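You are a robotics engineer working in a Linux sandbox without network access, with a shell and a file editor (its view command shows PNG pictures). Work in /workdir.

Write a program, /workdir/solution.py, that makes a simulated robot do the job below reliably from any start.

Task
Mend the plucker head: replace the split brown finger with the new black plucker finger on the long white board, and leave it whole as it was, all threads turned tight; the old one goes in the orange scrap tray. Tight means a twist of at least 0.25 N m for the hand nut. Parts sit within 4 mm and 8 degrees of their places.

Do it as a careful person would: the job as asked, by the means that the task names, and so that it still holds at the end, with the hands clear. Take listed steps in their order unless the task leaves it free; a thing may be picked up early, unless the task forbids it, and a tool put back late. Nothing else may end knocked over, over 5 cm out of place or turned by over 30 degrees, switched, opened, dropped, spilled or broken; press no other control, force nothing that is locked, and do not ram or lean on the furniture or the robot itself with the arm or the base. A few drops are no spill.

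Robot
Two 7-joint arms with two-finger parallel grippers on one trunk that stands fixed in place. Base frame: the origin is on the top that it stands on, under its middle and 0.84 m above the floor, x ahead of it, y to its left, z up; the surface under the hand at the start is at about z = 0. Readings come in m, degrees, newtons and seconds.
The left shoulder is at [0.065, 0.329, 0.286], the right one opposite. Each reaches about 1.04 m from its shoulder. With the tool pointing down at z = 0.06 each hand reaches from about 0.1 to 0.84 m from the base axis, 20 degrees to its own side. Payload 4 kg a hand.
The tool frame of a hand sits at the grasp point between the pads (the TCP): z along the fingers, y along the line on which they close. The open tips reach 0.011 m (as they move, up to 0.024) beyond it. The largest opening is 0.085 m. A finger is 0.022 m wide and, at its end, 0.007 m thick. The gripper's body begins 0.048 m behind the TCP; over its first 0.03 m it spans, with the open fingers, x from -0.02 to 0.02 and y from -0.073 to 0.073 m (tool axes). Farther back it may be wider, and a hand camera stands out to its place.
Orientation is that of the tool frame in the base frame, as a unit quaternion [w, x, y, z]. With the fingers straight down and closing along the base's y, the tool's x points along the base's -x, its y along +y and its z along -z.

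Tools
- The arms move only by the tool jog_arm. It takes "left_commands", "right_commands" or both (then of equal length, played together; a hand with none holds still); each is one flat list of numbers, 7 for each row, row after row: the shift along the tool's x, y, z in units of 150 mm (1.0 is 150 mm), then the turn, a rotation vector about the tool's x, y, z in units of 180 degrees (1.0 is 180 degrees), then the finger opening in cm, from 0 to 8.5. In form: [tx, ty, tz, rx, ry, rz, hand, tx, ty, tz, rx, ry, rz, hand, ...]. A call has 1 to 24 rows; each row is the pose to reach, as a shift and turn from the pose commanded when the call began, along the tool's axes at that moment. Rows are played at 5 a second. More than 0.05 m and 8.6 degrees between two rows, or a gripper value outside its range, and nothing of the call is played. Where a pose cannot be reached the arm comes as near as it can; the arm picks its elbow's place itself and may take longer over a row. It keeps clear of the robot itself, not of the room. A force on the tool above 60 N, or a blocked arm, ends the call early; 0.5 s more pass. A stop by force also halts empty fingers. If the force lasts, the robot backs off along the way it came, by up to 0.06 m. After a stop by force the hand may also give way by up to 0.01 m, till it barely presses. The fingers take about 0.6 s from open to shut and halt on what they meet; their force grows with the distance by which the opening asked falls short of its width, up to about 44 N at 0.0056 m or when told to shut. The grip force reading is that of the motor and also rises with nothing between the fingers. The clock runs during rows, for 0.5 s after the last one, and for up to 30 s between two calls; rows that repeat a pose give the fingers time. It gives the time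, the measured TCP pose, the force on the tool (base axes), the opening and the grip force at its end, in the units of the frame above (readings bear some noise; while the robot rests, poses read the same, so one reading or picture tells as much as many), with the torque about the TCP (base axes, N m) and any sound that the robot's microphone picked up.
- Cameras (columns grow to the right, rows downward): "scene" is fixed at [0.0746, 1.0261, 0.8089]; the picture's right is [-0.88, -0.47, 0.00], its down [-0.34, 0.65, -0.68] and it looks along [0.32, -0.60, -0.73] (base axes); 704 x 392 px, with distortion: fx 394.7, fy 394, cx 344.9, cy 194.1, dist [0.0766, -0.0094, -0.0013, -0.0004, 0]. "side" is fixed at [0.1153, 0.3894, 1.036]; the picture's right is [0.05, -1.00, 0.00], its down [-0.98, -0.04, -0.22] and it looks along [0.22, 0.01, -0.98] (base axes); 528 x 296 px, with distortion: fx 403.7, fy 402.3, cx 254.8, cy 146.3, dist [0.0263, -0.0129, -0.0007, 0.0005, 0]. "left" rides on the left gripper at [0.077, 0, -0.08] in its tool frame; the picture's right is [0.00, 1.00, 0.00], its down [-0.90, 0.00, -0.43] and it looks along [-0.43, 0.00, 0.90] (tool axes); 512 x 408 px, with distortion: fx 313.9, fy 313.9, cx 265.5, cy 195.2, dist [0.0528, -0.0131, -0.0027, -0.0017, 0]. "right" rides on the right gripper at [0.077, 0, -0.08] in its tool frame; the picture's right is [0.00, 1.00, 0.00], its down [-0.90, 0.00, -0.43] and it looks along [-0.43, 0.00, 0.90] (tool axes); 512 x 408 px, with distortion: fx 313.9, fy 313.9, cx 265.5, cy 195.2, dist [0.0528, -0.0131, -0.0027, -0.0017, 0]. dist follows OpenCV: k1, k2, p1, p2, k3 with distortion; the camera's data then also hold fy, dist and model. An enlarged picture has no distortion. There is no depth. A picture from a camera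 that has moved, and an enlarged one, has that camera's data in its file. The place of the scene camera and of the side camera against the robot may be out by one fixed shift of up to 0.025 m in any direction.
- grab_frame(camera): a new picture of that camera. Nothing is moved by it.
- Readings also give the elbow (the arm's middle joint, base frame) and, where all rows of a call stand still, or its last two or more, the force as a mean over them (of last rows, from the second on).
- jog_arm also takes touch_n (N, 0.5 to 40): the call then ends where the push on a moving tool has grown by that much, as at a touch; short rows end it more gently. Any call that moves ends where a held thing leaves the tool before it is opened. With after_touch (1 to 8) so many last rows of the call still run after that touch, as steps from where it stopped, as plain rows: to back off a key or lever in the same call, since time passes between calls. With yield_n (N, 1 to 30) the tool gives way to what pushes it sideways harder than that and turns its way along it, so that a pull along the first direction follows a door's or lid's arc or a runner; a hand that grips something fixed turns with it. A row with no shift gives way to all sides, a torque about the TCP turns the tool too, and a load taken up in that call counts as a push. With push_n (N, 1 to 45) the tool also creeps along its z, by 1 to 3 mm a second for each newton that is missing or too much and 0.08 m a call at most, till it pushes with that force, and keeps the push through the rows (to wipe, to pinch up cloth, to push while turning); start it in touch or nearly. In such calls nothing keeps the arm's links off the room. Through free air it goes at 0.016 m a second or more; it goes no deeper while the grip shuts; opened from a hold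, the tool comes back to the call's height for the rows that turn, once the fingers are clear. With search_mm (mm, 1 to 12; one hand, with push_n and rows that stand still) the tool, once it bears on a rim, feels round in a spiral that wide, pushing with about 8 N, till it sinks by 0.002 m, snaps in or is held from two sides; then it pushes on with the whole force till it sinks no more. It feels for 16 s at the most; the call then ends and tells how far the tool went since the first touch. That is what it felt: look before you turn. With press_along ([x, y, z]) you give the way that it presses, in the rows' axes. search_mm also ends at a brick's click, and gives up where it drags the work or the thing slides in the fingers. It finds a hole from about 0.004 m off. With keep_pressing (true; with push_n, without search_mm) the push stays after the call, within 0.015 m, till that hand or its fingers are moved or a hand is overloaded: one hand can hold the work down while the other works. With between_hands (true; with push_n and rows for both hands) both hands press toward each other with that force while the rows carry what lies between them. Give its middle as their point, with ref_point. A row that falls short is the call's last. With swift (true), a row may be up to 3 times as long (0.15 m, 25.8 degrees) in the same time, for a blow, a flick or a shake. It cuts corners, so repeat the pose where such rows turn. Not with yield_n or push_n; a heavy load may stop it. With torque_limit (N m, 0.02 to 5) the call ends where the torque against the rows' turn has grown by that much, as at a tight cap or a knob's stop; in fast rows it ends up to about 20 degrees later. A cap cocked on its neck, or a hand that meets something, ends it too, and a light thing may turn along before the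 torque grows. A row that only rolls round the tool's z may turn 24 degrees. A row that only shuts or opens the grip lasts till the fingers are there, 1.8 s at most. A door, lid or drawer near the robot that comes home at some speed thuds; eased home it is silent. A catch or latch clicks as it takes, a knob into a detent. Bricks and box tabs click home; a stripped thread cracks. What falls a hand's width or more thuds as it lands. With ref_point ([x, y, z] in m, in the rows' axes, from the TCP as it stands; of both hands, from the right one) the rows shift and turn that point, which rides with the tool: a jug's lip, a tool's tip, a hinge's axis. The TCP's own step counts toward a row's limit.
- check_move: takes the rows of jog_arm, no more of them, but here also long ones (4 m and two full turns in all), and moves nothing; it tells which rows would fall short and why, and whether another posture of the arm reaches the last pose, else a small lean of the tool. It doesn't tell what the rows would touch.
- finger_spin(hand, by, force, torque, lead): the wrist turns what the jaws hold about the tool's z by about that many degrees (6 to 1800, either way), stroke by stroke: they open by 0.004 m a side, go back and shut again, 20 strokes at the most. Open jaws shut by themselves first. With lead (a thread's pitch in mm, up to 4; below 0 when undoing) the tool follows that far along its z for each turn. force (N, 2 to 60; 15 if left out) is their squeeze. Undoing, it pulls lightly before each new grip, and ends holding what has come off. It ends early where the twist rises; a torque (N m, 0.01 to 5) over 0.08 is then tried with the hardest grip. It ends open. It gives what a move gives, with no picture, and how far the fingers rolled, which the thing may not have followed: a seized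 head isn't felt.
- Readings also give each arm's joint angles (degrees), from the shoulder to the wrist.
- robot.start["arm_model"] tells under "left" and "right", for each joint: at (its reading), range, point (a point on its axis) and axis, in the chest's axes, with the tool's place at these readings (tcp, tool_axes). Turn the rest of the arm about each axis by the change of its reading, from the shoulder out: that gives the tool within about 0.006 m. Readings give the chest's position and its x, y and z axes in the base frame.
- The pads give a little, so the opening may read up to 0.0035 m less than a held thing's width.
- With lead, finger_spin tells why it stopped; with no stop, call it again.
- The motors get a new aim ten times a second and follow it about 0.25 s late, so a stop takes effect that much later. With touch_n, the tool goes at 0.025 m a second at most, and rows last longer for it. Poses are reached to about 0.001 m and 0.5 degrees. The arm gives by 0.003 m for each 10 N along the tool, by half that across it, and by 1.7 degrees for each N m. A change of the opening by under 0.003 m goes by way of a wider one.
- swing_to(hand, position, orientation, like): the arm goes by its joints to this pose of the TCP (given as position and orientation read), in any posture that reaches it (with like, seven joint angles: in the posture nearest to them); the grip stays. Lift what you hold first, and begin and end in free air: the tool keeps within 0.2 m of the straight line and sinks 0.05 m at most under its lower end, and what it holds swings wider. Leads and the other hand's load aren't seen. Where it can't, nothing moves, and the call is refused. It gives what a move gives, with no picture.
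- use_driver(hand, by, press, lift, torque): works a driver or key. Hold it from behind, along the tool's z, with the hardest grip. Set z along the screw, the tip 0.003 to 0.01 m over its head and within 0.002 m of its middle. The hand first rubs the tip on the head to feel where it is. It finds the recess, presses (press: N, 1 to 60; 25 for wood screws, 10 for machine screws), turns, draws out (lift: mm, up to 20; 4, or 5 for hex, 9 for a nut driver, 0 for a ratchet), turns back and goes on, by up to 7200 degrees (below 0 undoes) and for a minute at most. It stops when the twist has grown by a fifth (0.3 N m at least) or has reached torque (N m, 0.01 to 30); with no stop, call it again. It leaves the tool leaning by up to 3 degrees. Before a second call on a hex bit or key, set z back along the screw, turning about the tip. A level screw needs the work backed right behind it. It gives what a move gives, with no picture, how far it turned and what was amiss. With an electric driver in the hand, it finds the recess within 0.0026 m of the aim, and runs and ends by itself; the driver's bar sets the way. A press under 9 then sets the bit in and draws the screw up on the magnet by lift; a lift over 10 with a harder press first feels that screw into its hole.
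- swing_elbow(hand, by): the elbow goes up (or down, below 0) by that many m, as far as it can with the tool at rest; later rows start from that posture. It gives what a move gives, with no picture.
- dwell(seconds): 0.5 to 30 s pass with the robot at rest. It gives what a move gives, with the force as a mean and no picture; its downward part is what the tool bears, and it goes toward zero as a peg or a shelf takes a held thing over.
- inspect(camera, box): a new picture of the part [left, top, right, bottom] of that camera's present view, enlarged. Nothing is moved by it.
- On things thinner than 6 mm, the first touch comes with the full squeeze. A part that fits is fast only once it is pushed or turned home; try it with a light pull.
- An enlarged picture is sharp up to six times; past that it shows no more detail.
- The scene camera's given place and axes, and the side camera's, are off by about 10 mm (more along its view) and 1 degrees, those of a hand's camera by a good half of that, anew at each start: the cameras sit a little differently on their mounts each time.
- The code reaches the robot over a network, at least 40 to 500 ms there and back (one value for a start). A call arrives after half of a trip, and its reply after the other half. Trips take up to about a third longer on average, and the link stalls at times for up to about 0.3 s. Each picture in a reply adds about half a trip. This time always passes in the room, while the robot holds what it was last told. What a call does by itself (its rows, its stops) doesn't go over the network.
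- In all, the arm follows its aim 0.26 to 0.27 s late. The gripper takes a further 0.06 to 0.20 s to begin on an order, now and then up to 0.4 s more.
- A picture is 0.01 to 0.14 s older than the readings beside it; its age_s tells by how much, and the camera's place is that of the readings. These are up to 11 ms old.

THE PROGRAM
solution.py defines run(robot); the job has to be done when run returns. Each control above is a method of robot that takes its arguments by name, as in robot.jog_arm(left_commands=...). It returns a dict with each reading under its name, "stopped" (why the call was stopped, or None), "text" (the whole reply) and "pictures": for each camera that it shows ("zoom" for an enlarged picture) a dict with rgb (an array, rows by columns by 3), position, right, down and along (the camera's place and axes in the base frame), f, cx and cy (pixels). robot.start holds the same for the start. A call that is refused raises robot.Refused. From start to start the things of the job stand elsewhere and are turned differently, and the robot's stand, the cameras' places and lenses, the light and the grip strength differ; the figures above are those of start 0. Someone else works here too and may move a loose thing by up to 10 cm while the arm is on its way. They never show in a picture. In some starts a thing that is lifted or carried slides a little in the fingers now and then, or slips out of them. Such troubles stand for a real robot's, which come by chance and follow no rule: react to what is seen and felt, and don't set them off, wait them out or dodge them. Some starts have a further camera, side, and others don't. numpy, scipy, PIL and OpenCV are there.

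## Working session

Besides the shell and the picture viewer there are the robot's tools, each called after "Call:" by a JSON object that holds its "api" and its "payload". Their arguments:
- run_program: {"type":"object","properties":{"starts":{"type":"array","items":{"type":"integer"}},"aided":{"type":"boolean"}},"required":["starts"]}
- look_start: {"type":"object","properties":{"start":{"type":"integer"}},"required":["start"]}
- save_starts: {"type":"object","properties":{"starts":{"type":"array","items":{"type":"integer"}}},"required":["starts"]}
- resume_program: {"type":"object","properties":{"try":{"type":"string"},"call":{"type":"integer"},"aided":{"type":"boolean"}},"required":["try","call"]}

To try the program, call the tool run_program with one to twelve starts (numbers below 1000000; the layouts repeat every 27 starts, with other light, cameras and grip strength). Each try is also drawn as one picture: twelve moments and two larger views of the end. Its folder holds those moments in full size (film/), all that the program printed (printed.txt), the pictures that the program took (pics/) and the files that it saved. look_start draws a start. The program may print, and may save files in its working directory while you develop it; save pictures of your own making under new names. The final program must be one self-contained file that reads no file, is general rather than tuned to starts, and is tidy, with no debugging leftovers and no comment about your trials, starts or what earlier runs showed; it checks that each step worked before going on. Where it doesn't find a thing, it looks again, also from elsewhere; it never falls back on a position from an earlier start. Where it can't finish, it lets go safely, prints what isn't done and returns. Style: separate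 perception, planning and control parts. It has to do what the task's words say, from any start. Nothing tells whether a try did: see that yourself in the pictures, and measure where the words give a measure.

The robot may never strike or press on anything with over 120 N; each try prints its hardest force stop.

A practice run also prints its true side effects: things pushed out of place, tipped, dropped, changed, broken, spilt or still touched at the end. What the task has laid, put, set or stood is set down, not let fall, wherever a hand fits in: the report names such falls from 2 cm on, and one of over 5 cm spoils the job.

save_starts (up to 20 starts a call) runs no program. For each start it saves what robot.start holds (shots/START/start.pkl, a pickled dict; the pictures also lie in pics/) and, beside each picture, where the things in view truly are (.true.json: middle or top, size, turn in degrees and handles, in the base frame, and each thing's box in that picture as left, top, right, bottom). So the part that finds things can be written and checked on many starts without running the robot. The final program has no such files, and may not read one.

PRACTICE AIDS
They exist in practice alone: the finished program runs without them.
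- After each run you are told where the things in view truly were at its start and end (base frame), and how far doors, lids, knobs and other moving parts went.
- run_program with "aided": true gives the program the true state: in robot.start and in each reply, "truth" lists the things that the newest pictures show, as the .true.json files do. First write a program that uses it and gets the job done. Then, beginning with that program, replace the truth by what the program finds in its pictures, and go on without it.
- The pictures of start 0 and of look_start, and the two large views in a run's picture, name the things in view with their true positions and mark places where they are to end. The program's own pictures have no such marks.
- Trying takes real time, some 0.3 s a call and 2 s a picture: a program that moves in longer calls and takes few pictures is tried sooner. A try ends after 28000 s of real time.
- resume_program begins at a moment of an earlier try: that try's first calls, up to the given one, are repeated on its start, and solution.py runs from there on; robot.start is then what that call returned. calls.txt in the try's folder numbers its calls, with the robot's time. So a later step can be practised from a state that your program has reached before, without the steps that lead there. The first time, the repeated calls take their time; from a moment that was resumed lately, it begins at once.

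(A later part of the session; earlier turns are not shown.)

Call:
{"api": "run_program", "payload": {"starts": [173,200,227,254,281,308,180,207,234,261,288,315], "aided": true}}

```text
start 173: the program ran to its end; ended at 220 s after 125 calls; force stops 0; side effects: none; picture: runs/031_start173/film.png
truly, at the start (base frame, m): black plucker finger middle [0.396, 0.267, 0.064], turned -90.0 degrees; black plucker finger middle [0.433, 0.304, 0.064], turned -90.0 degrees; black plucker finger middle [0.433, 0.356, 0.064], turned -90.0 degrees; black plucker finger middle [0.396, 0.393, 0.064], turned -90.0 degrees; black plucker finger middle [0.344, 0.393, 0.064], turned -90.0 degrees; black plucker finger middle [0.537, 0.167, 0.01], turned -99.0 degrees; black plucker finger middle [0.307, 0.304, 0.064], turned -90.0 degrees; black plucker finger middle [0.344, 0.267, 0.064], turned -90.0 degrees; finger plate middle [0.37, 0.33, 0.069], turned -90.0 degrees; hand nut middle [0.37, 0.33, 0.1], turned -90.0 degrees; split brown finger middle [0.307, 0.356, 0.064], turned -90.0 degrees; plucker scrap top [0.34, 0.77, 0.018], turned -90.0 degrees; measuring jug middle [0.51, -0.07, 0.073], turned -90.0 degrees; spice jar middle [0.58, 0.37, 0.54], turned -90.0 degrees; food box middle [0.58, 0.0, 0.52], turned -90.0 degrees; plucker hub middle [0.37, 0.33, 0.061], turned -90.0 degrees
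truly, at the end (base frame, m): black plucker finger middle [0.396, 0.267, 0.064], turned -90.0 degrees; black plucker finger middle [0.433, 0.304, 0.064], turned -90.0 degrees; black plucker finger middle [0.433, 0.356, 0.064], turned -90.0 degrees; black plucker finger middle [0.396, 0.393, 0.064], turned -90.0 degrees; black plucker finger middle [0.344, 0.393, 0.064], turned -90.0 degrees; black plucker finger middle [0.281, 0.462, 0.049], turned -142.0 degrees; black plucker finger middle [0.307, 0.304, 0.064], turned -90.0 degrees; black plucker finger middle [0.344, 0.267, 0.064], turned -90.0 degrees; finger plate middle [0.37, 0.33, 0.069], turned -90.0 degrees; hand nut middle [0.37, 0.33, 0.1], turned -90.0 degrees; split brown finger middle [0.307, 0.356, 0.064], turned -90.0 degrees; plucker scrap top [0.34, 0.77, 0.018], turned -90.0 degrees; long white board middle [0.33, 0.47, 0.014], turned -90.0 degrees; plucker hub middle [0.37, 0.33, 0.061], turned -90.0 degrees; steel pan middle [0.32, -0.27, 0.05], turned -90.0 degrees; tomato middle [0.27, -0.27, 0.029], turned 80.0 degrees
Putting the new finger aside.
Putting the new finger aside.
ENOUGH

start 200: the program ran to its end; ended at 218 s after 118 calls; force stops 0; side effects: none; picture: runs/031_start200/film.png
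truly, at the start (base frame, m): black plucker finger middle [0.396, 0.267, 0.064], turned -90.0 degrees; black plucker finger middle [0.433, 0.304, 0.064], turned -90.0 degrees; black plucker finger middle [0.433, 0.356, 0.064], turned -90.0 degrees; black plucker finger middle [0.396, 0.393, 0.064], turned -90.0 degrees; black plucker finger middle [0.344, 0.393, 0.064], turned -90.0 degrees; black plucker finger middle [0.537, 0.167, 0.01], turned -99.0 degrees; black plucker finger middle [0.307, 0.304, 0.064], turned -90.0 degrees; black plucker finger middle [0.344, 0.267, 0.064], turned -90.0 degrees; finger plate middle [0.37, 0.33, 0.069], turned -90.0 degrees; hand nut middle [0.37, 0.33, 0.1], turned -90.0 degrees; split brown finger middle [0.307, 0.356, 0.064], turned -90.0 degrees; plucker scrap top [0.34, 0.77, 0.018], turned -90.0 degrees; spray bottle trigger middle [0.613, 0.07, 0.225], turned to -0.0 degrees (shut 0.0, open 20.0); measuring jug middle [0.51, -0.07, 0.073], turned -90.0 degrees; spice jar middle [0.58, 0.37, 0.54], turned -90.0 degrees; spice jar middle [0.58, 0.27, 0.54], turned -90.0 degrees
truly, at the end (base frame, m): black plucker finger middle [0.396, 0.267, 0.064], turned -90.0 degrees; black plucker finger middle [0.433, 0.304, 0.064], turned -90.0 degrees; black plucker finger middle [0.433, 0.356, 0.064], turned -90.0 degrees; black plucker finger middle [0.396, 0.393, 0.064], turned -90.0 degrees; black plucker finger middle [0.344, 0.393, 0.064], turned -90.0 degrees; black plucker finger middle [0.28, 0.462, 0.049], turned -143.0 degrees; black plucker finger middle [0.307, 0.304, 0.064], turned -90.0 degrees; black plucker finger middle [0.344, 0.267, 0.064], turned -90.0 degrees; finger plate middle [0.37, 0.33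, 0.069], turned -90.0 degrees; hand nut middle [0.37, 0.33, 0.1], turned -90.0 degrees; split brown finger middle [0.307, 0.356, 0.064], turned -90.0 degrees; plucker scrap top [0.34, 0.77, 0.018], turned -90.0 degrees; long white board middle [0.33, 0.47, 0.014], turned -90.0 degrees; plucker hub middle [0.37, 0.33, 0.061], turned -90.0 degrees; steel pan middle [0.32, -0.27, 0.05], turned -90.0 degrees; tomato middle [0.27, -0.27, 0.029], turned 80.0 degrees
truly, parts that move: spray bottle trigger turns from 0 (shut) to 20 (open) degrees: -0 at the start, -0 to -0 on the way, -0 at the end
Putting the new finger aside.
Putting the new finger aside.
ENOUGH

start 227: the program ran to its end; ended at 295 s after 146 calls; force stops 0; side effects: none; picture: runs/031_start227/film.png
truly, at the start (base frame, m): black plucker finger middle [0.396, 0.267, 0.064], turned -90.0 degrees; black plucker finger middle [0.433, 0.304, 0.064], turned -90.0 degrees; black plucker finger middle [0.433, 0.356, 0.064], turned -90.0 degrees; black plucker finger middle [0.396, 0.393, 0.064], turned -90.0 degrees; black plucker finger middle [0.344, 0.393, 0.064], turned -90.0 degrees; black plucker finger middle [0.537, 0.167, 0.01], turned -99.0 degrees; black plucker finger middle [0.307, 0.304, 0.064], turned -90.0 degrees; black plucker finger middle [0.344, 0.267, 0.064], turned -90.0 degrees; finger plate middle [0.37, 0.33, 0.069], turned -90.0 degrees; hand nut middle [0.37, 0.33, 0.1], turned -90.0 degrees; split brown finger middle [0.307, 0.356, 0.064], turned -90.0 degrees; plucker scrap top [0.34, 0.77, 0.018], turned -90.0 degrees; spray bottle trigger middle [0.613, 0.07, 0.225], turned to -0.0 degrees (shut 0.0, open 20.0); measuring jug middle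 [0.51, -0.07, 0.073], turned -90.0 degrees; food box middle [0.58, 0.0, 0.52], turned -90.0 degrees; spice jar middle [0.58, 0.37, 0.54], turned -90.0 degrees
truly, at the end (base frame, m): black plucker finger middle [0.396, 0.267, 0.064], turned -90.0 degrees; black plucker finger middle [0.433, 0.304, 0.064], turned -90.0 degrees; black plucker finger middle [0.433, 0.356, 0.064], turned -90.0 degrees; black plucker finger middle [0.396, 0.393, 0.064], turned -90.0 degrees; black plucker finger middle [0.344, 0.393, 0.064], turned -90.0 degrees; black plucker finger middle [0.278, 0.461, 0.049], turned -143.0 degrees; black plucker finger middle [0.307, 0.304, 0.064], turned -90.0 degrees; black plucker finger middle [0.344, 0.267, 0.064], turned -90.0 degrees; finger plate middle [0.37, 0.33, 0.069], turned -90.0 degrees; hand nut middle [0.37, 0.33, 0.1], turned -90.0 degrees; split brown finger middle [0.307, 0.356, 0.064], turned -90.0 degrees; long white board middle [0.33, 0.47, 0.014], turned -90.0 degrees; plucker hub middle [0.37, 0.33, 0.061], turned -90.0 degrees; steel pan middle [0.32, -0.27, 0.05], turned -90.0 degrees; tomato middle [0.27, -0.27, 0.029], turned 80.0 degrees; lemon middle [0.27, -0.36, 0.032], turned 160.0 degrees
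truly, parts that move: spray bottle trigger turns from 0 (shut) to 20 (open) degrees: -0 at the start, -0 to -0 on the way, -0 at the end
Putting the new finger aside.
Putting the new finger aside.
ENOUGH

start 254: the program ran to its end; ended at 215 s after 120 calls; force stops 0; side effects: none; picture: runs/031_start254/film.png
truly, at the start (base frame, m): black plucker finger middle [0.396, 0.267, 0.064], turned -90.0 degrees; black plucker finger middle [0.433, 0.304, 0.064], turned -90.0 degrees; black plucker finger middle [0.433, 0.356, 0.064], turned -90.0 degrees; black plucker finger middle [0.396, 0.393, 0.064], turned -90.0 degrees; black plucker finger middle [0.344, 0.393, 0.064], turned -90.0 degrees; black plucker finger middle [0.537, 0.167, 0.01], turned -99.0 degrees; black plucker finger middle [0.307, 0.304, 0.064], turned -90.0 degrees; black plucker finger middle [0.344, 0.267, 0.064], turned -90.0 degrees; finger plate middle [0.37, 0.33, 0.069], turned -90.0 degrees; hand nut middle [0.37, 0.33, 0.1], turned -90.0 degrees; split brown finger middle [0.307, 0.356, 0.064], turned -90.0 degrees; plucker scrap top [0.34, 0.77, 0.018], turned -90.0 degrees; spray bottle trigger middle [0.613, 0.07, 0.225], turned to -0.0 degrees (shut 0.0, open 20.0); measuring jug middle [0.51, -0.07, 0.073], turned -90.0 degrees; spray bottle middle [0.65, 0.07, 0.135], turned 0.0 degrees; plucker hub middle [0.37, 0.33, 0.061], turned -90.0 degrees
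truly, at the end (base frame, m): black plucker finger middle [0.396, 0.267, 0.064], turned -90.0 degrees; black plucker finger middle [0.433, 0.304, 0.064], turned -90.0 degrees; black plucker finger middle [0.433, 0.356, 0.064], turned -90.0 degrees; black plucker finger middle [0.396, 0.393, 0.064], turned -90.0 degrees; black plucker finger middle [0.344, 0.393, 0.064], turned -90.0 degrees; black plucker finger middle [0.272, 0.459, 0.049], turned -142.0 degrees; black plucker finger middle [0.307, 0.304, 0.064], turned -90.0 degrees; black plucker finger middle [0.344, 0.267, 0.064], turned -90.0 degrees; finger plate middle [0.37, 0.33, 0.069], turned -90.0 degrees; hand nut middle [0.37, 0.33, 0.1], turned -90.0 degrees; split brown finger middle [0.307, 0.356, 0.064], turned -90.0 degrees; plucker scrap top [0.34, 0.77, 0.018], turned -90.0 degrees; long white board middle [0.33, 0.47, 0.014], turned -90.0 degrees; plucker hub middle [0.37, 0.33, 0.061], turned -90.0 degrees; steel pan middle [0.32, -0.27, 0.05], turned -90.0 degrees; tomato middle [0.27, -0.27, 0.029], turned 80.0 degrees
truly, parts that move: spray bottle trigger turns from 0 (shut) to 20 (open) degrees: -0 at the start, -0 to -0 on the way, -0 at the end
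Putting the new finger aside.
Putting the new finger aside.
ENOUGH

start 281: the program ran to its end; ended at 392 s after 219 calls; force stops 0; side effects: none; picture: runs/031_start281/film.png
truly, at the start (base frame, m): black plucker finger middle [0.396, 0.267, 0.064], turned -90.0 degrees; black plucker finger middle [0.433, 0.304, 0.064], turned -90.0 degrees; black plucker finger middle [0.433, 0.356, 0.064], turned -90.0 degrees; black plucker finger middle [0.396, 0.393, 0.064], turned -90.0 degrees; black plucker finger middle [0.344, 0.393, 0.064], turned -90.0 degrees; black plucker finger middle [0.537, 0.167, 0.01], turned -99.0 degrees; black plucker finger middle [0.307, 0.304, 0.064], turned -90.0 degrees; black plucker finger middle [0.344, 0.267, 0.064], turned -90.0 degrees; finger plate middle [0.37, 0.33, 0.069], turned -90.0 degrees; hand nut middle [0.37, 0.33, 0.1], turned -90.0 degrees; split brown finger middle [0.307, 0.356, 0.064], turned -90.0 degrees; plucker scrap top [0.34, 0.77, 0.018], turned -90.0 degrees; spray bottle trigger middle [0.613, 0.07, 0.225], turned to -0.0 degrees (shut 0.0, open 20.0); spice jar middle [0.58, 0.37, 0.54], turned -90.0 degrees; measuring jug middle [0.51, -0.07, 0.073], turned -90.0 degrees; lid middle [0.58, 0.37, 0.585], turned -90.0 degrees
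truly, at the end (base frame, m): black plucker finger middle [0.396, 0.267, 0.064], turned -90.0 degrees; black plucker finger middle [0.433, 0.304, 0.064], turned -90.0 degrees; black plucker finger middle [0.433, 0.356, 0.064], turned -90.0 degrees; black plucker finger middle [0.396, 0.393, 0.064], turned -90.0 degrees; black plucker finger middle [0.344, 0.393, 0.064], turned -90.0 degrees; black plucker finger middle [0.309, 0.121, 0.049], turned -23.0 degrees; black plucker finger middle [0.307, 0.304, 0.064], turned -90.0 degrees; black plucker finger middle [0.344, 0.267, 0.064], turned -90.0 degrees; finger plate middle [0.37, 0.33, 0.069], turned -90.0 degrees; hand nut middle [0.37, 0.33, 0.1], turned -90.0 degrees; split brown finger middle [0.307, 0.356, 0.064], turned -90.0 degrees; plucker scrap top [0.34, 0.77, 0.018], turned -90.0 degrees; plucker hub middle [0.37, 0.33, 0.061], turned -90.0 degrees; steel pan middle [0.32, -0.27, 0.05], turned -90.0 degrees; tomato middle [0.27, -0.27, 0.029], turned 80.0 degrees; lemon middle [0.27, -0.36, 0.032], turned 160.0 degrees
truly, parts that move: spray bottle trigger turns from 0 (shut) to 20 (open) degrees: -0 at the start, -0 to -0 on the way, -0 at the end
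Putting the new finger aside.
Putting the new finger aside.
Putting the new finger aside.
Setback: there is no way to set the new finger down.
Putting the new finger aside.
ENOUGH

start 308: the program ran to its end; ended at 278 s after 121 calls; force stops 0; side effects: none; picture: runs/031_start308/film.png
truly, at the start (base frame, m): black plucker finger middle [0.396, 0.267, 0.064], turned -90.0 degrees; black plucker finger middle [0.433, 0.304, 0.064], turned -90.0 degrees; black plucker finger middle [0.433, 0.356, 0.064], turned -90.0 degrees; black plucker finger middle [0.396, 0.393, 0.064], turned -90.0 degrees; black plucker finger middle [0.344, 0.393, 0.064], turned -90.0 degrees; black plucker finger middle [0.537, 0.167, 0.01], turned -99.0 degrees; black plucker finger middle [0.307, 0.304, 0.064], turned -90.0 degrees; black plucker finger middle [0.344, 0.267, 0.064], turned -90.0 degrees; finger plate middle [0.37, 0.33, 0.069], turned -90.0 degrees; hand nut middle [0.37, 0.33, 0.1], turned -90.0 degrees; split brown finger middle [0.307, 0.356, 0.064], turned -90.0 degrees; plucker scrap top [0.34, 0.77, 0.018], turned -90.0 degrees; food box middle [0.58, 0.0, 0.52], turned -90.0 degrees; spice jar middle [0.58, 0.37, 0.54], turned -90.0 degrees; measuring jug middle [0.51, -0.07, 0.073], turned -90.0 degrees; lid middle [0.58, 0.0, 0.549], turned -90.0 degrees
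truly, at the end (base frame, m): black plucker finger middle [0.396, 0.267, 0.064], turned -90.0 degrees; black plucker finger middle [0.433, 0.304, 0.064], turned -90.0 degrees; black plucker finger middle [0.433, 0.356, 0.064], turned -90.0 degrees; black plucker finger middle [0.396, 0.393, 0.064], turned -90.0 degrees; black plucker finger middle [0.344, 0.393, 0.064], turned -90.0 degrees; black plucker finger middle [0.28, 0.45, 0.049], turned -142.0 degrees; black plucker finger middle [0.307, 0.304, 0.064], turned -90.0 degrees; black plucker finger middle [0.344, 0.267, 0.064], turned -90.0 degrees; finger plate middle [0.37, 0.33, 0.069], turned -90.0 degrees; hand nut middle [0.37, 0.33, 0.1], turned -90.0 degrees; split brown finger middle [0.307, 0.356, 0.064], turned -90.0 degrees; plucker scrap top [0.34, 0.77, 0.018], turned -90.0 degrees; long white board middle [0.33, 0.47, 0.014], turned -90.0 degrees; plucker hub middle [0.37, 0.33, 0.061], turned -90.0 degrees; steel pan middle [0.32, -0.27, 0.05], turned -90.0 degrees; tomato middle [0.27, -0.27, 0.029], turned 80.0 degrees
Putting the new finger aside.
Setback: the new finger slipped out of the jaws.
Putting the new finger aside.
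ENOUGH

start 180: the program ran to its end; ended at 716 s after 354 calls; force stops 0; side effects: none; picture: runs/031_start180/film.png
truly, at the start (base frame, m): black plucker finger middle [0.396, 0.267, 0.064], turned -90.0 degrees; black plucker finger middle [0.433, 0.304, 0.064], turned -90.0 degrees; black plucker finger middle [0.433, 0.356, 0.064], turned -90.0 degrees; black plucker finger middle [0.396, 0.393, 0.064], turned -90.0 degrees; black plucker finger middle [0.344, 0.393, 0.064], turned -90.0 degrees; black plucker finger middle [0.538, 0.183, 0.011], turned -159.0 degrees; black plucker finger middle [0.307, 0.304, 0.064], turned -90.0 degrees; black plucker finger middle [0.344, 0.267, 0.064], turned -90.0 degrees; finger plate middle [0.37, 0.33, 0.069], turned -90.0 degrees; hand nut middle [0.37, 0.33, 0.1], turned -90.0 degrees; split brown finger middle [0.307, 0.356, 0.064], turned -90.0 degrees; plucker scrap top [0.34, 0.77, 0.018], turned -90.0 degrees; spray bottle trigger middle [0.613, 0.07, 0.225], turned to -0.0 degrees (shut 0.0, open 20.0); food box middle [0.58, 0.0, 0.52], turned -90.0 degrees; spice jar middle [0.58, 0.37, 0.54], turned -90.0 degrees; lid middle [0.58, 0.0, 0.549], turned -90.0 degrees
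truly, at the end (base frame, m): black plucker finger middle [0.396, 0.267, 0.064], turned -90.0 degrees; black plucker finger middle [0.433, 0.304, 0.064], turned -90.0 degrees; black plucker finger middle [0.433, 0.356, 0.064], turned -90.0 degrees; black plucker finger middle [0.396, 0.393, 0.064], turned -90.0 degrees; black plucker finger middle [0.344, 0.393, 0.064], turned -90.0 degrees; black plucker finger middle [0.35, 0.089, 0.049], turned 39.0 degrees; black plucker finger middle [0.307, 0.304, 0.064], turned -90.0 degrees; black plucker finger middle [0.344, 0.267, 0.064], turned -90.0 degrees; finger plate middle [0.37, 0.33, 0.069], turned -90.0 degrees; hand nut middle [0.37, 0.33, 0.1], turned -90.0 degrees; split brown finger middle [0.307, 0.356, 0.064], turned -90.0 degrees; plucker scrap top [0.34, 0.77, 0.018], turned -90.0 degrees; plucker hub middle [0.37, 0.33, 0.061], turned -90.0 degrees; spray bottle trigger middle [0.613, 0.07, 0.225], turned to -0.0 degrees (shut 0.0, open 20.0); measuring jug middle [0.51, -0.07, 0.073], turned -90.0 degrees; spray bottle middle [0.65, 0.07, 0.135], turned 0.0 degrees
truly, parts that move: spray bottle trigger turns from 0 (shut) to 20 (open) degrees: -0 at the start, -0 to -0 on the way, -0 at the end
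Putting the new finger aside.
Setback: the hand met something on its way down to the new finger.
Putting the new finger aside.
Putting the new finger aside.
Putting the new finger aside.
ENOUGH

start 207: the program ran to its end; ended at 239 s after 127 calls; force stops 0; side effects: none; picture: runs/031_start207/film.png
truly, at the start (base frame, m): black plucker finger middle [0.396, 0.267, 0.064], turned -90.0 degrees; black plucker finger middle [0.433, 0.304, 0.064], turned -90.0 degrees; black plucker finger middle [0.433, 0.356, 0.064], turned -90.0 degrees; black plucker finger middle [0.396, 0.393, 0.064], turned -90.0 degrees; black plucker finger middle [0.344, 0.393, 0.064], turned -90.0 degrees; black plucker finger middle [0.538, 0.183, 0.011], turned -159.0 degrees; black plucker finger middle [0.307, 0.304, 0.064], turned -90.0 degrees; black plucker finger middle [0.344, 0.267, 0.064], turned -90.0 degrees; finger plate middle [0.37, 0.33, 0.069], turned -90.0 degrees; hand nut middle [0.37, 0.33, 0.1], turned -90.0 degrees; split brown finger middle [0.307, 0.356, 0.064], turned -90.0 degrees; plucker scrap top [0.34, 0.77, 0.018], turned -90.0 degrees; plucker hub middle [0.37, 0.33, 0.061], turned -90.0 degrees; long white board middle [0.33, 0.47, 0.014], turned -90.0 degrees; spray bottle trigger middle [0.613, 0.07, 0.225], turned to -0.0 degrees (shut 0.0, open 20.0); plucker head leaflet middle [0.605, 0.42, 0.133], turned -90.0 degrees
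truly, at the end (base frame, m): black plucker finger middle [0.396, 0.267, 0.064], turned -90.0 degrees; black plucker finger middle [0.433, 0.304, 0.064], turned -90.0 degrees; black plucker finger middle [0.433, 0.356, 0.064], turned -90.0 degrees; black plucker finger middle [0.396, 0.393, 0.064], turned -90.0 degrees; black plucker finger middle [0.344, 0.393, 0.064], turned -90.0 degrees; black plucker finger middle [0.33, 0.591, 0.049], turned -66.0 degrees; black plucker finger middle [0.307, 0.304, 0.064], turned -90.0 degrees; black plucker finger middle [0.344, 0.267, 0.064], turned -90.0 degrees; finger plate middle [0.37, 0.33, 0.069], turned -90.0 degrees; hand nut middle [0.37, 0.33, 0.1], turned -90.0 degrees; split brown finger middle [0.307, 0.356, 0.064], turned -90.0 degrees; plucker scrap top [0.34, 0.77, 0.018], turned -90.0 degrees; long white board middle [0.33, 0.47, 0.014], turned -90.0 degrees; orange scrap tray middle [0.34, 0.77, 0.032], turned -90.0 degrees; steel pan middle [0.32, -0.27, 0.05], turned -90.0 degrees; plucker hub middle [0.37, 0.33, 0.061], turned -90.0 degrees
truly, parts that move: spray bottle trigger turns from 0 (shut) to 20 (open) degrees: -0 at the start, -0 to -0 on the way, -0 at the end
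Putting the new finger aside.
Putting the new finger aside.
ENOUGH

start 234: the program ran to its end; ended at 278 s after 127 calls; force stops 0; side effects: none; picture: runs/031_start234/film.png
truly, at the start (base frame, m): black plucker finger middle [0.396, 0.267, 0.064], turned -90.0 degrees; black plucker finger middle [0.433, 0.304, 0.064], turned -90.0 degrees; black plucker finger middle [0.433, 0.356, 0.064], turned -90.0 degrees; black plucker finger middle [0.396, 0.393, 0.064], turned -90.0 degrees; black plucker finger middle [0.344, 0.393, 0.064], turned -90.0 degrees; black plucker finger middle [0.538, 0.183, 0.011], turned -159.0 degrees; black plucker finger middle [0.307, 0.304, 0.064], turned -90.0 degrees; black plucker finger middle [0.344, 0.267, 0.064], turned -90.0 degrees; finger plate middle [0.37, 0.33, 0.069], turned -90.0 degrees; hand nut middle [0.37, 0.33, 0.1], turned -90.0 degrees; split brown finger middle [0.307, 0.356, 0.064], turned -90.0 degrees; plucker scrap top [0.34, 0.77, 0.018], turned -90.0 degrees; spray bottle trigger middle [0.613, 0.07, 0.225], turned to -0.0 degrees (shut 0.0, open 20.0); measuring jug middle [0.51, -0.07, 0.073], turned -90.0 degrees; spice jar middle [0.58, 0.37, 0.54], turned -90.0 degrees; lid middle [0.58, 0.37, 0.585], turned -90.0 degrees
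truly, at the end (base frame, m): black plucker finger middle [0.396, 0.267, 0.064], turned -90.0 degrees; black plucker finger middle [0.433, 0.304, 0.064], turned -90.0 degrees; black plucker finger middle [0.433, 0.356, 0.064], turned -90.0 degrees; black plucker finger middle [0.396, 0.393, 0.064], turned -90.0 degrees; black plucker finger middle [0.344, 0.393, 0.064], turned -90.0 degrees; black plucker finger middle [0.281, 0.462, 0.049], turned -113.0 degrees; black plucker finger middle [0.307, 0.304, 0.064], turned -90.0 degrees; black plucker finger middle [0.344, 0.267, 0.064], turned -90.0 degrees; finger plate middle [0.37, 0.33, 0.069], turned -90.0 degrees; hand nut middle [0.37, 0.33, 0.1], turned -90.0 degrees; split brown finger middle [0.307, 0.356, 0.064], turned -90.0 degrees; plucker scrap top [0.34, 0.77, 0.018], turned -90.0 degrees; long white board middle [0.33, 0.47, 0.014], turned -90.0 degrees; plucker hub middle [0.37, 0.33, 0.061], turned -90.0 degrees; steel pan middle [0.32, -0.27, 0.05], turned -90.0 degrees; tomato middle [0.27, -0.27, 0.029], turned 80.0 degrees
truly, parts that move: spray bottle trigger turns from 0 (shut) to 20 (open) degrees: -0 at the start, -0 to -0 on the way, -0 at the end
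Putting the new finger aside.
Putting the new finger aside.
ENOUGH

start 261: the program ran to its end; ended at 442 s after 236 calls; force stops 0; side effects: none; picture: runs/031_start261/film.png
truly, at the start (base frame, m): black plucker finger middle [0.396, 0.267, 0.064], turned -90.0 degrees; black plucker finger middle [0.433, 0.304, 0.064], turned -90.0 degrees; black plucker finger middle [0.433, 0.356, 0.064], turned -90.0 degrees; black plucker finger middle [0.396, 0.393, 0.064], turned -90.0 degrees; black plucker finger middle [0.344, 0.393, 0.064], turned -90.0 degrees; black plucker finger middle [0.538, 0.183, 0.011], turned -159.0 degrees; black plucker finger middle [0.307, 0.304, 0.064], turned -90.0 degrees; black plucker finger middle [0.344, 0.267, 0.064], turned -90.0 degrees; finger plate middle [0.37, 0.33, 0.069], turned -90.0 degrees; hand nut middle [0.37, 0.33, 0.1], turned -90.0 degrees; split brown finger middle [0.307, 0.356, 0.064], turned -90.0 degrees; plucker scrap top [0.34, 0.77, 0.018], turned -90.0 degrees; spray bottle trigger middle [0.613, 0.07, 0.225], turned to -0.0 degrees (shut 0.0, open 20.0); food box middle [0.58, 0.0, 0.52], turned -90.0 degrees; measuring jug middle [0.51, -0.07, 0.073], turned -90.0 degrees; lid middle [0.58, 0.0, 0.549], turned -90.0 degrees
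truly, at the end (base frame, m): black plucker finger middle [0.396, 0.267, 0.064], turned -90.0 degrees; black plucker finger middle [0.433, 0.304, 0.064], turned -90.0 degrees; black plucker finger middle [0.433, 0.356, 0.064], turned -90.0 degrees; black plucker finger middle [0.396, 0.393, 0.064], turned -90.0 degrees; black plucker finger middle [0.344, 0.393, 0.064], turned -90.0 degrees; black plucker finger middle [0.349, 0.09, 0.049], turned -1.0 degrees; black plucker finger middle [0.307, 0.304, 0.064], turned -90.0 degrees; black plucker finger middle [0.344, 0.267, 0.064], turned -90.0 degrees; finger plate middle [0.37, 0.33, 0.069], turned -90.0 degrees; hand nut middle [0.37, 0.33, 0.1], turned -90.0 degrees; split brown finger middle [0.307, 0.356, 0.064], turned -90.0 degrees; plucker scrap top [0.34, 0.77, 0.018], turned -90.0 degrees; plucker hub middle [0.37, 0.33, 0.061], turned -90.0 degrees; measuring jug middle [0.51, -0.07, 0.073], turned -90.0 degrees; spray bottle trigger middle [0.613, 0.07, 0.225], turned to -0.0 degrees (shut 0.0, open 20.0); steel pan middle [0.32, -0.27, 0.05], turned -90.0 degrees
truly, parts that move: spray bottle trigger turns from 0 (shut) to 20 (open) degrees: -0 at the start, -0 to -0 on the way, -0 at the end
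Putting the new finger aside.
Setback: the hand met something on its way down to the new finger.
Putting the new finger aside.
Putting the new finger aside.
Putting the new finger aside.
ENOUGH

start 288: the program ran to its end; ended at 794 s after 345 calls; force stops 0; side effects: none; picture: runs/031_start288/film.png
truly, at the start (base frame, m): black plucker finger middle [0.396, 0.267, 0.064], turned -90.0 degrees; black plucker finger middle [0.433, 0.304, 0.064], turned -90.0 degrees; black plucker finger middle [0.433, 0.356, 0.064], turned -90.0 degrees; black plucker finger middle [0.396, 0.393, 0.064], turned -90.0 degrees; black plucker finger middle [0.344, 0.393, 0.064], turned -90.0 degrees; black plucker finger middle [0.538, 0.183, 0.011], turned -159.0 degrees; black plucker finger middle [0.307, 0.304, 0.064], turned -90.0 degrees; black plucker finger middle [0.344, 0.267, 0.064], turned -90.0 degrees; finger plate middle [0.37, 0.33, 0.069], turned -90.0 degrees; hand nut middle [0.37, 0.33, 0.1], turned -90.0 degrees; split brown finger middle [0.307, 0.356, 0.064], turned -90.0 degrees; plucker scrap top [0.34, 0.77, 0.018], turned -90.0 degrees; measuring jug middle [0.51, -0.07, 0.073], turned -90.0 degrees; spice jar middle [0.58, 0.37, 0.54], turned -90.0 degrees; spray bottle middle [0.65, 0.07, 0.135], turned 0.0 degrees; plucker hub middle [0.37, 0.33, 0.061], turned -90.0 degrees
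truly, at the end (base frame, m): black plucker finger middle [0.396, 0.267, 0.064], turned -90.0 degrees; black plucker finger middle [0.433, 0.304, 0.064], turned -90.0 degrees; black plucker finger middle [0.433, 0.356, 0.064], turned -90.0 degrees; black plucker finger middle [0.396, 0.393, 0.064], turned -90.0 degrees; black plucker finger middle [0.344, 0.393, 0.064], turned -90.0 degrees; black plucker finger middle [0.319, 0.481, 0.049], turned -96.0 degrees; black plucker finger middle [0.307, 0.304, 0.064], turned -90.0 degrees; black plucker finger middle [0.344, 0.267, 0.064], turned -90.0 degrees; finger plate middle [0.37, 0.33, 0.069], turned -90.0 degrees; hand nut middle [0.37, 0.33, 0.1], turned -90.0 degrees; split brown finger middle [0.307, 0.356, 0.064], turned -90.0 degrees; plucker scrap top [0.34, 0.77, 0.018], turned -90.0 degrees; long white board middle [0.33, 0.47, 0.014], turned -90.0 degrees; plucker hub middle [0.37, 0.33, 0.061], turned -90.0 degrees; steel pan middle [0.32, -0.27, 0.05], turned -90.0 degrees; tomato middle [0.27, -0.27, 0.029], turned 80.0 degrees
Putting the new finger aside.
Setback: the arm fell short.
Putting the new finger aside.
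Putting the new finger aside.
Putting the new finger aside.
ENOUGH

start 315: the program ran to its end; ended at 397 s after 214 calls; force stops 0; side effects: none; picture: runs/031_start315/film.png
truly, at the start (base frame, m): black plucker finger middle [0.396, 0.267, 0.064], turned -90.0 degrees; black plucker finger middle [0.433, 0.304, 0.064], turned -90.0 degrees; black plucker finger middle [0.433, 0.356, 0.064], turned -90.0 degrees; black plucker finger middle [0.396, 0.393, 0.064], turned -90.0 degrees; black plucker finger middle [0.344, 0.393, 0.064], turned -90.0 degrees; black plucker finger middle [0.538, 0.183, 0.011], turned -159.0 degrees; black plucker finger middle [0.307, 0.304, 0.064], turned -90.0 degrees; black plucker finger middle [0.344, 0.267, 0.064], turned -90.0 degrees; finger plate middle [0.37, 0.33, 0.069], turned -90.0 degrees; hand nut middle [0.37, 0.33, 0.1], turned -90.0 degrees; split brown finger middle [0.307, 0.356, 0.064], turned -90.0 degrees; plucker scrap top [0.34, 0.77, 0.018], turned -90.0 degrees; spray bottle trigger middle [0.613, 0.07, 0.225], turned to -0.0 degrees (shut 0.0, open 20.0); measuring jug middle [0.51, -0.07, 0.073], turned -90.0 degrees; food box middle [0.58, 0.0, 0.52], turned -90.0 degrees; lid middle [0.58, 0.0, 0.549], turned -90.0 degrees
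truly, at the end (base frame, m): black plucker finger middle [0.396, 0.267, 0.064], turned -90.0 degrees; black plucker finger middle [0.433, 0.304, 0.064], turned -90.0 degrees; black plucker finger middle [0.433, 0.356, 0.064], turned -90.0 degrees; black plucker finger middle [0.396, 0.393, 0.064], turned -90.0 degrees; black plucker finger middle [0.344, 0.393, 0.064], turned -90.0 degrees; black plucker finger middle [0.318, 0.481, 0.049], turned -98.0 degrees; black plucker finger middle [0.307, 0.304, 0.064], turned -90.0 degrees; black plucker finger middle [0.344, 0.267, 0.064], turned -90.0 degrees; finger plate middle [0.37, 0.33, 0.069], turned -90.0 degrees; hand nut middle [0.37, 0.33, 0.1], turned -90.0 degrees; split brown finger middle [0.307, 0.356, 0.064], turned -90.0 degrees; plucker scrap top [0.34, 0.77, 0.018], turned -90.0 degrees; long white board middle [0.33, 0.47, 0.014], turned -90.0 degrees; plucker hub middle [0.37, 0.33, 0.061], turned -90.0 degrees; steel pan middle [0.32, -0.27, 0.05], turned -90.0 degrees; tomato middle [0.27, -0.27, 0.029], turned 80.0 degrees
truly, parts that move: spray bottle trigger turns from 0 (shut) to 20 (open) degrees: -0 at the start, -0 to -0 on the way, -0 at the end
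Putting the new finger aside.
Putting the new finger aside.
Putting the new finger aside.
Putting the new finger aside.
ENOUGH
```

```bash
cd /workdir; for s in 281 288 180 315; do echo == $s; grep 'grasping .*new finger.*\]  *(\|> grasp new\|check_grip new\|^  SETBACK\|> release\|> recover\|> move_part\|> locate\|touch_n.*stopped' runs/031_start$s/log.txt | sed 's/\[<.*\.\.[0-9]*\]/[..]/' | cut -c1-150 | head -48; done
```

```text
== 281
  > locate new finger [v0, v1, v2 ..4]
 > locate new finger
 > move_part new finger aside
  = grasping  new finger [..] 180 -> [ 530.8  167.    29.7   -0.6  -32.  -181.1] (2.3s)
  > grasp new finger [ 530.8  167.    29.7   -0.6  -32.  -181.1]
   = check_grip new finger <[ 5.2  0.  18.2] t49.9>-180 s0> v14 -> None (0.2s)
    = check_grip new finger <[ 5.2  0.  18.2] t49.9>-180 s0> v15 -> <[ 7.   0.5 17.2] t49.9>-180 s0> (0.2s)
   #53 jog_arm 20 {'touch_n': 3} t 114.3 [271.6 547.1  44.1  28.   16.2 -59.9] w 0.0173 F [-0.1, -0.2, 0.1] J [ -6  38  12 134  56  29  21] stopped in
   > release
  > locate new finger [v16, v17, v18 ..4]
 > locate new finger
 > move_part new finger aside
  = grasping  new finger [..] 60 -> [263.8 573.   43.3 -49.1 -18.8 -61. ] (0.3s)
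  > grasp new finger [263.8 573.   43.3 -49.1 -18.8 -61. ]
   = check_grip new finger <[ 3.   0.  23.5] t150.2>-180 s180> v27 -> <[ 2.5 -0.2 24.6] t150.2>-180 s180> (0.2s)
    = check_grip new finger <[ 2.5 -0.2 24.6] t150.2>-180 s180> v28 -> <[ 2.5 -0.3 24.4] t150.2>-180 s180> (0.1s)
   #97 jog_arm 17 {'touch_n': 3} t 181.5 [283.6 470.2  73.2 -27.7  11.4  67.7] w 0.0159 F [0.2, -0.7, 1.6] J [-29  39  23 116 -26  61   3] stopped in 
   > release
  > locate new finger [v29, v30, v31 ..4]
 > locate new finger
 > move_part new finger aside
  = grasping  new finger [..] 180 -> [254.8 422.6  41.4 -10.3   6.1  59.5] (1.9s)
  > grasp new finger [254.8 422.6  41.4 -10.3   6.1  59.5]
   = check_grip new finger <[ 5.4  0.  16.1] t70.0>180 s-1> v42 -> <[ 4.8  0.5 14.8] t70.0>180 s-1> (0.0s)
  SETBACK there is no way to set the new finger down
 > recover
   = check_grip new finger <[ 4.8  0.5 14.8] t70.0>180 s-1> v43 -> <[ 4.7  0.6 15.1] t70.0>180 s-1> (0.1s)
  #145 jog_arm 23 {'touch_n': 3} t 285.7 [277.9 199.5  41.  -10.4   5.7  59.2] w 0.0174 F [1.6, -0.2, 0.3] J [ 10  30  -9 141 -31  14 -46] stopped in 
  > release
  > locate new finger [v44, v45, v46 ..4]
 > locate new finger
 > move_part new finger aside
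  = grasping  new finger [..] 60 -> READY [265.2 179.   38.6  45.4 -27.3  59. ] (0.5s)
  > grasp new finger READY [265.2 179.   38.6  45.4 -27.3  59. ]
   = check_grip new finger <[ 4.6  0.  29.3] t135.1>180 s-180> v55 -> <[ 3.4  0.5 29.8] t135.1>180 s-180> (0.1s)
    = check_grip new finger <[ 3.4  0.5 29.8] t135.1>180 s-180> v56 -> <[ 5.3  0.6 32. ] t135.1>180 s-180> (0.0s)
   #194 jog_arm 17 {'touch_n': 3} t 360.1 [ 293.4  113.7   75.9   17.4  -41.1 -157.4] w 0.0147 F [0.2, 0.0, -0.3] J [ 71  42 -17 134  72  57   4] stop
   > release
  > locate new finger [v57, v58, v59 ..4]
== 288
  > locate new finger [v0, v1, v2 ..4]
 > locate new finger
 > move_part new finger aside
  = grasping  new finger [..] 180 -> [ 530.7  181.2   29.     7.   -31.2 -167.4] (1.0s)
  > grasp new finger [ 530.7  181.2   29.     7.   -31.2 -167.4]
   = check_grip new finger <[ 5.4  0.  21.5] t49.9>-180 s0> v14 -> None (0.2s)
    = check_grip new finger <[ 5.4  0.  21.5] t49.9>-180 s0> v15 -> <[ 3.8  0.1 23.4] t49.9>-180 s0> (0.2s)
   #53 jog_arm 21 {'touch_n': 3} t 134.3 [289.8 558.7  42.8  34.5   6.2 -53.1] w 0.0177 F [-0.7, -0.7, 2.2] J [ 12  43  33 141  96  13 -30] stopped in
   > release
  > locate new finger [v16, v17, v18 ..4]
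  SETBACK the arm fell short
 > recover
  > locate new finger [v26, v27, v28 ..4]
 > locate new finger
 > move_part new finger aside
  = grasping  new finger [..] 60 -> [285.  584.7  42.6 -48.1 -22.6 -62. ] (0.3s)
  > grasp new finger [285.  584.7  42.6 -48.1 -22.6 -62. ]
   = check_grip new finger <[ 3.3  0.  19.6] t155.0>-179 s-163> v50 -> <[ 4.4 -0.4 19.9] t155.0>-179 s-163> (0.1s)
    = check_grip new finger <[ 4.4 -0.4 19.9] t155.0>-179 s-163> v51 -> <[ 3.8 -0.6 20.1] t155.0>-179 s-163> (0.1s)
   #151 jog_arm 17 {'touch_n': 3} t 363.1 [281.2 464.6  71.3 -23.1   9.8  67.6] w 0.0161 F [0.1, 1.0, 1.2] J [-29  35  20 120 -24  53  -1] stopped in 
   > release
  > locate new finger [v52, v53, v54 ..4]
 > locate new finger
 > move_part new finger aside
  = grasping  new finger [..] 180 -> [ 260.6  418.9   45.    -6.3    3.1 -116.3] (0.9s)
  > grasp new finger [ 260.6  418.9   45.    -6.3    3.1 -116.3]
   = check_grip new finger <[-6.   0.  20.7] t75.1>-0 s-180> v99 -> <[-6.7 -0.9 20.2] t75.1>-0 s-180> (0.1s)
    = check_grip new finger <[-6.7 -0.9 20.2] t75.1>-0 s-180> v100 -> <[-7.2 -0.8 20.4] t75.1>-0 s-180> (0.1s)
   #276 jog_arm 17 {'touch_n': 3} t 676.2 [342.2 558.   44.6  16.3  -1.2 153.1] w 0.0173 F [0.5, 0.6, 0.1] J [  8  40  50 133 -65  18 -59] stopped in 
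   > release
  > locate new finger [v101, v102, v103 ..4]
 > locate new finger
 > move_part new finger aside
  = grasping  new finger [..] 60 -> [326.7 574.5  38.7 -23.5 -47.5 -26.3] (0.3s)
  > grasp new finger [326.7 574.5  38.7 -23.5 -47.5 -26.3]
   = check_grip new finger <[ 4.5  0.  29.1] t134.8>-180 s-180> v112 -> <[ 3.2 -0.1 30.5] t134.8>-180 s-180> (0.1s)
    = check_grip new finger <[ 3.2 -0.1 30.5] t134.8>-180 s-180> v113 -> <[ 2.7  0.1 31. ] t134.8>-180 s-180> (0.1s)
   #320 jog_arm 17 {'touch_n': 3} t 755.2 [317.5 499.4  73.2 -45.3  -6.2  97.7] w 0.0151 F [-0.2, 0.1, 0.5] J [-60  47  -1 106 -28  68 -18] stopped in
   > release
  > locate new finger [v114, v115, v116 ..4]
== 180
  > locate new finger [v0, v1, v2 ..4]
 > locate new finger
 > move_part new finger aside
  = grasping  new finger [..] 180 -> [ 532.6  181.7   29.5    7.6  -31.1 -166.3] (0.5s)
  > grasp new finger [ 532.6  181.7   29.5    7.6  -31.1 -166.3]
   #177 jog_arm 11 {'touch_n': 3} t 394.1 [ 531.6  181.7   52.7    7.5  -31.2 -166.4] w 0.0278 F [-0.2, -0.5, 0.2] J [ 38  39  10 123 107  17  31] sto
  SETBACK the hand met something on its way down to the new finger
 > recover
 > locate new finger
 > move_part new finger aside
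  = grasping  new finger [..] 180 -> [532.6 181.7  29.3   7.4 -31.1  13.3] (0.4s)
  > grasp new finger [532.6 181.7  29.3   7.4 -31.1  13.3]
   = check_grip new finger <[-4.6  0.  18.8] t50.0>1 s-180> v77 -> <[-4.4 -0.1 17.5] t50.0>1 s-180> (0.1s)
    = check_grip new finger <[-4.4 -0.1 17.5] t50.0>1 s-180> v78 -> <[-3.7  0.2 17.2] t50.0>1 s-180> (0.1s)
   #222 jog_arm 17 {'touch_n': 3} t 477.4 [340.4 543.9  44.1  32.    0.5  90.7] w 0.0176 F [0.3, 0.2, 1.2] J [  22   46   46  138   62    0 -141] stop
   > release
  > locate new finger [v79, v80, v81 ..4]
 > locate new finger
 > move_part new finger aside
  = grasping  new finger [..] 180 -> READY [339.9 566.4  44.1 -28.    0.9 -91.9] (0.8s)
  > grasp new finger READY [339.9 566.4  44.1 -28.    0.9 -91.9]
   = check_grip new finger <[ 5.1  0.  24.7] t110.4>-180 s179> v96 -> <[ 3.9  0.1 27.4] t110.4>-180 s179> (0.1s)
    = check_grip new finger <[ 3.9  0.1 27.4] t110.4>-180 s179> v97 -> <[ 4.4  0.2 26.8] t110.4>-180 s179> (0.1s)
   #285 jog_arm 17 {'touch_n': 3} t 608.1 [261.5 115.2  45.4  24.7 -13.9  60. ] w 0.0154 F [0.8, 0.1, 0.5] J [ -78  -50 -127  121  -21   40  -99] stop
   > release
  > locate new finger [v98, v99, v100 ..4]
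 > locate new finger
 > move_part new finger aside
  = grasping  new finger [..] 60 -> [256.1 107.5  39.6  46.8 -24.9  61.9] (0.4s)
  > grasp new finger [256.1 107.5  39.6  46.8 -24.9  61.9]
   = check_grip new finger <[ 3.7  0.  29. ] t135.0>-180 s-180> v109 -> <[ 3.1 -0.7 29.9] t135.0>-180 s-180> (0.1s)
    = check_grip new finger <[ 3.1 -0.7 29.9] t135.0>-180 s-180> v110 -> <[ 3.  -0.7 29.9] t135.0>-180 s-180> (0.1s)
   #329 jog_arm 17 {'touch_n': 3} t 679.2 [ 332.7   82.6   73.1   17.8  -41.4 -156.7] w 0.0153 F [-0.1, -0.3, 0.2] J [ 68  43 -13 126  72  56  11] sto
   > release
  > locate new finger [v111, v112, v113 ..4]
== 315
  > locate new finger [v0, v1, v2 ..4]
 > locate new finger
 > move_part new finger aside
  = grasping  new finger [..] 180 -> [ 532.4  182.1   28.5    7.4  -31.1 -166.6] (2.3s)
  > grasp new finger [ 532.4  182.1   28.5    7.4  -31.1 -166.6]
   = check_grip new finger <[ 5.   0.  18.4] t50.2>180 s0> v14 -> None (0.5s)
    = check_grip new finger <[ 5.   0.  18.4] t50.2>180 s0> v15 -> <[ 5.6  0.1 16.9] t50.2>180 s0> (0.5s)
   #52 jog_arm 20 {'touch_n': 3} t 106.2 [280.  547.6  43.   27.2  15.5 -60.1] w 0.0177 F [-0.3, 0.3, 0.9] J [ -7  38  11 133  55  29  22] stopped in 
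   > release
  > locate new finger [v16, v17, v18 ..4]
 > locate new finger
 > move_part new finger aside
  = grasping  new finger [..] 60 -> [271.4 572.5  41.8 -52.3 -21.7 -61. ] (0.3s)
  > grasp new finger [271.4 572.5  41.8 -52.3 -21.7 -61. ]
   = check_grip new finger <[ 2.5  0.  23.4] t155.1>-180 s-163> v27 -> <[ 2.8 -0.7 23.7] t155.1>-180 s-163> (0.1s)
    = check_grip new finger <[ 2.8 -0.7 23.7] t155.1>-180 s-163> v28 -> <[ 2.9 -0.9 23.6] t155.1>-180 s-163> (0.1s)
   #94 jog_arm 18 {'touch_n': 3} t 181.9 [282.9 466.5  73.2 -23.2   9.7  67.8] w 0.0157 F [0.6, -0.1, 1.4] J [-28  35  21 120 -24  54   0] stopped in 
   > release
  > locate new finger [v29, v30, v31 ..4]
 > locate new finger
 > move_part new finger aside
  = grasping  new finger [..] 180 -> [255.8 421.6  41.3 -10.4   5.9  60.3] (5.0s)
  > grasp new finger [255.8 421.6  41.3 -10.4   5.9  60.3]
   = check_grip new finger <[ 6.4  0.  16. ] t69.7>180 s0> v42 -> <[ 6.   0.  15.3] t69.7>180 s0> (0.3s)
    = check_grip new finger <[ 6.   0.  15.3] t69.7>180 s0> v43 -> <[ 6.1 -0.  15.1] t69.7>180 s0> (0.2s)
   #143 jog_arm 17 {'touch_n': 3} t 279.6 [239.4 601.3  41.3  10.7   5.9 -60.1] w 0.0168 F [-0.7, 0.2, 1.2] J [-40  31   8 134  33  14  75] stopped in
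   > release
  > locate new finger [v44, v45, v46 ..4]
 > locate new finger
 > move_part new finger aside
  = grasping  new finger [..] 60 -> [227.9 621.7  39.3 -46.5 -25.5 -61.3] (0.3s)
  > grasp new finger [227.9 621.7  39.3 -46.5 -25.5 -61.3]
   = check_grip new finger <[ 4.7  0.  28.8] t134.6>-180 s-180> v55 -> <[ 3.2  0.  30.5] t134.6>-180 s-180> (0.0s)
    = check_grip new finger <[ 3.2  0.  30.5] t134.6>-180 s-180> v56 -> <[ 3.3  0.1 30.5] t134.6>-180 s-180> (0.1s)
   #188 jog_arm 17 {'touch_n': 3} t 358.3 [315.7 499.3  73.3 -44.7  -6.3  98.3] w 0.0153 F [-0.4, 1.0, 1.5] J [-43  49  25 107 -41  77  -3] stopped in
   > release
  > locate new finger [v57, v58, v59 ..4]
```

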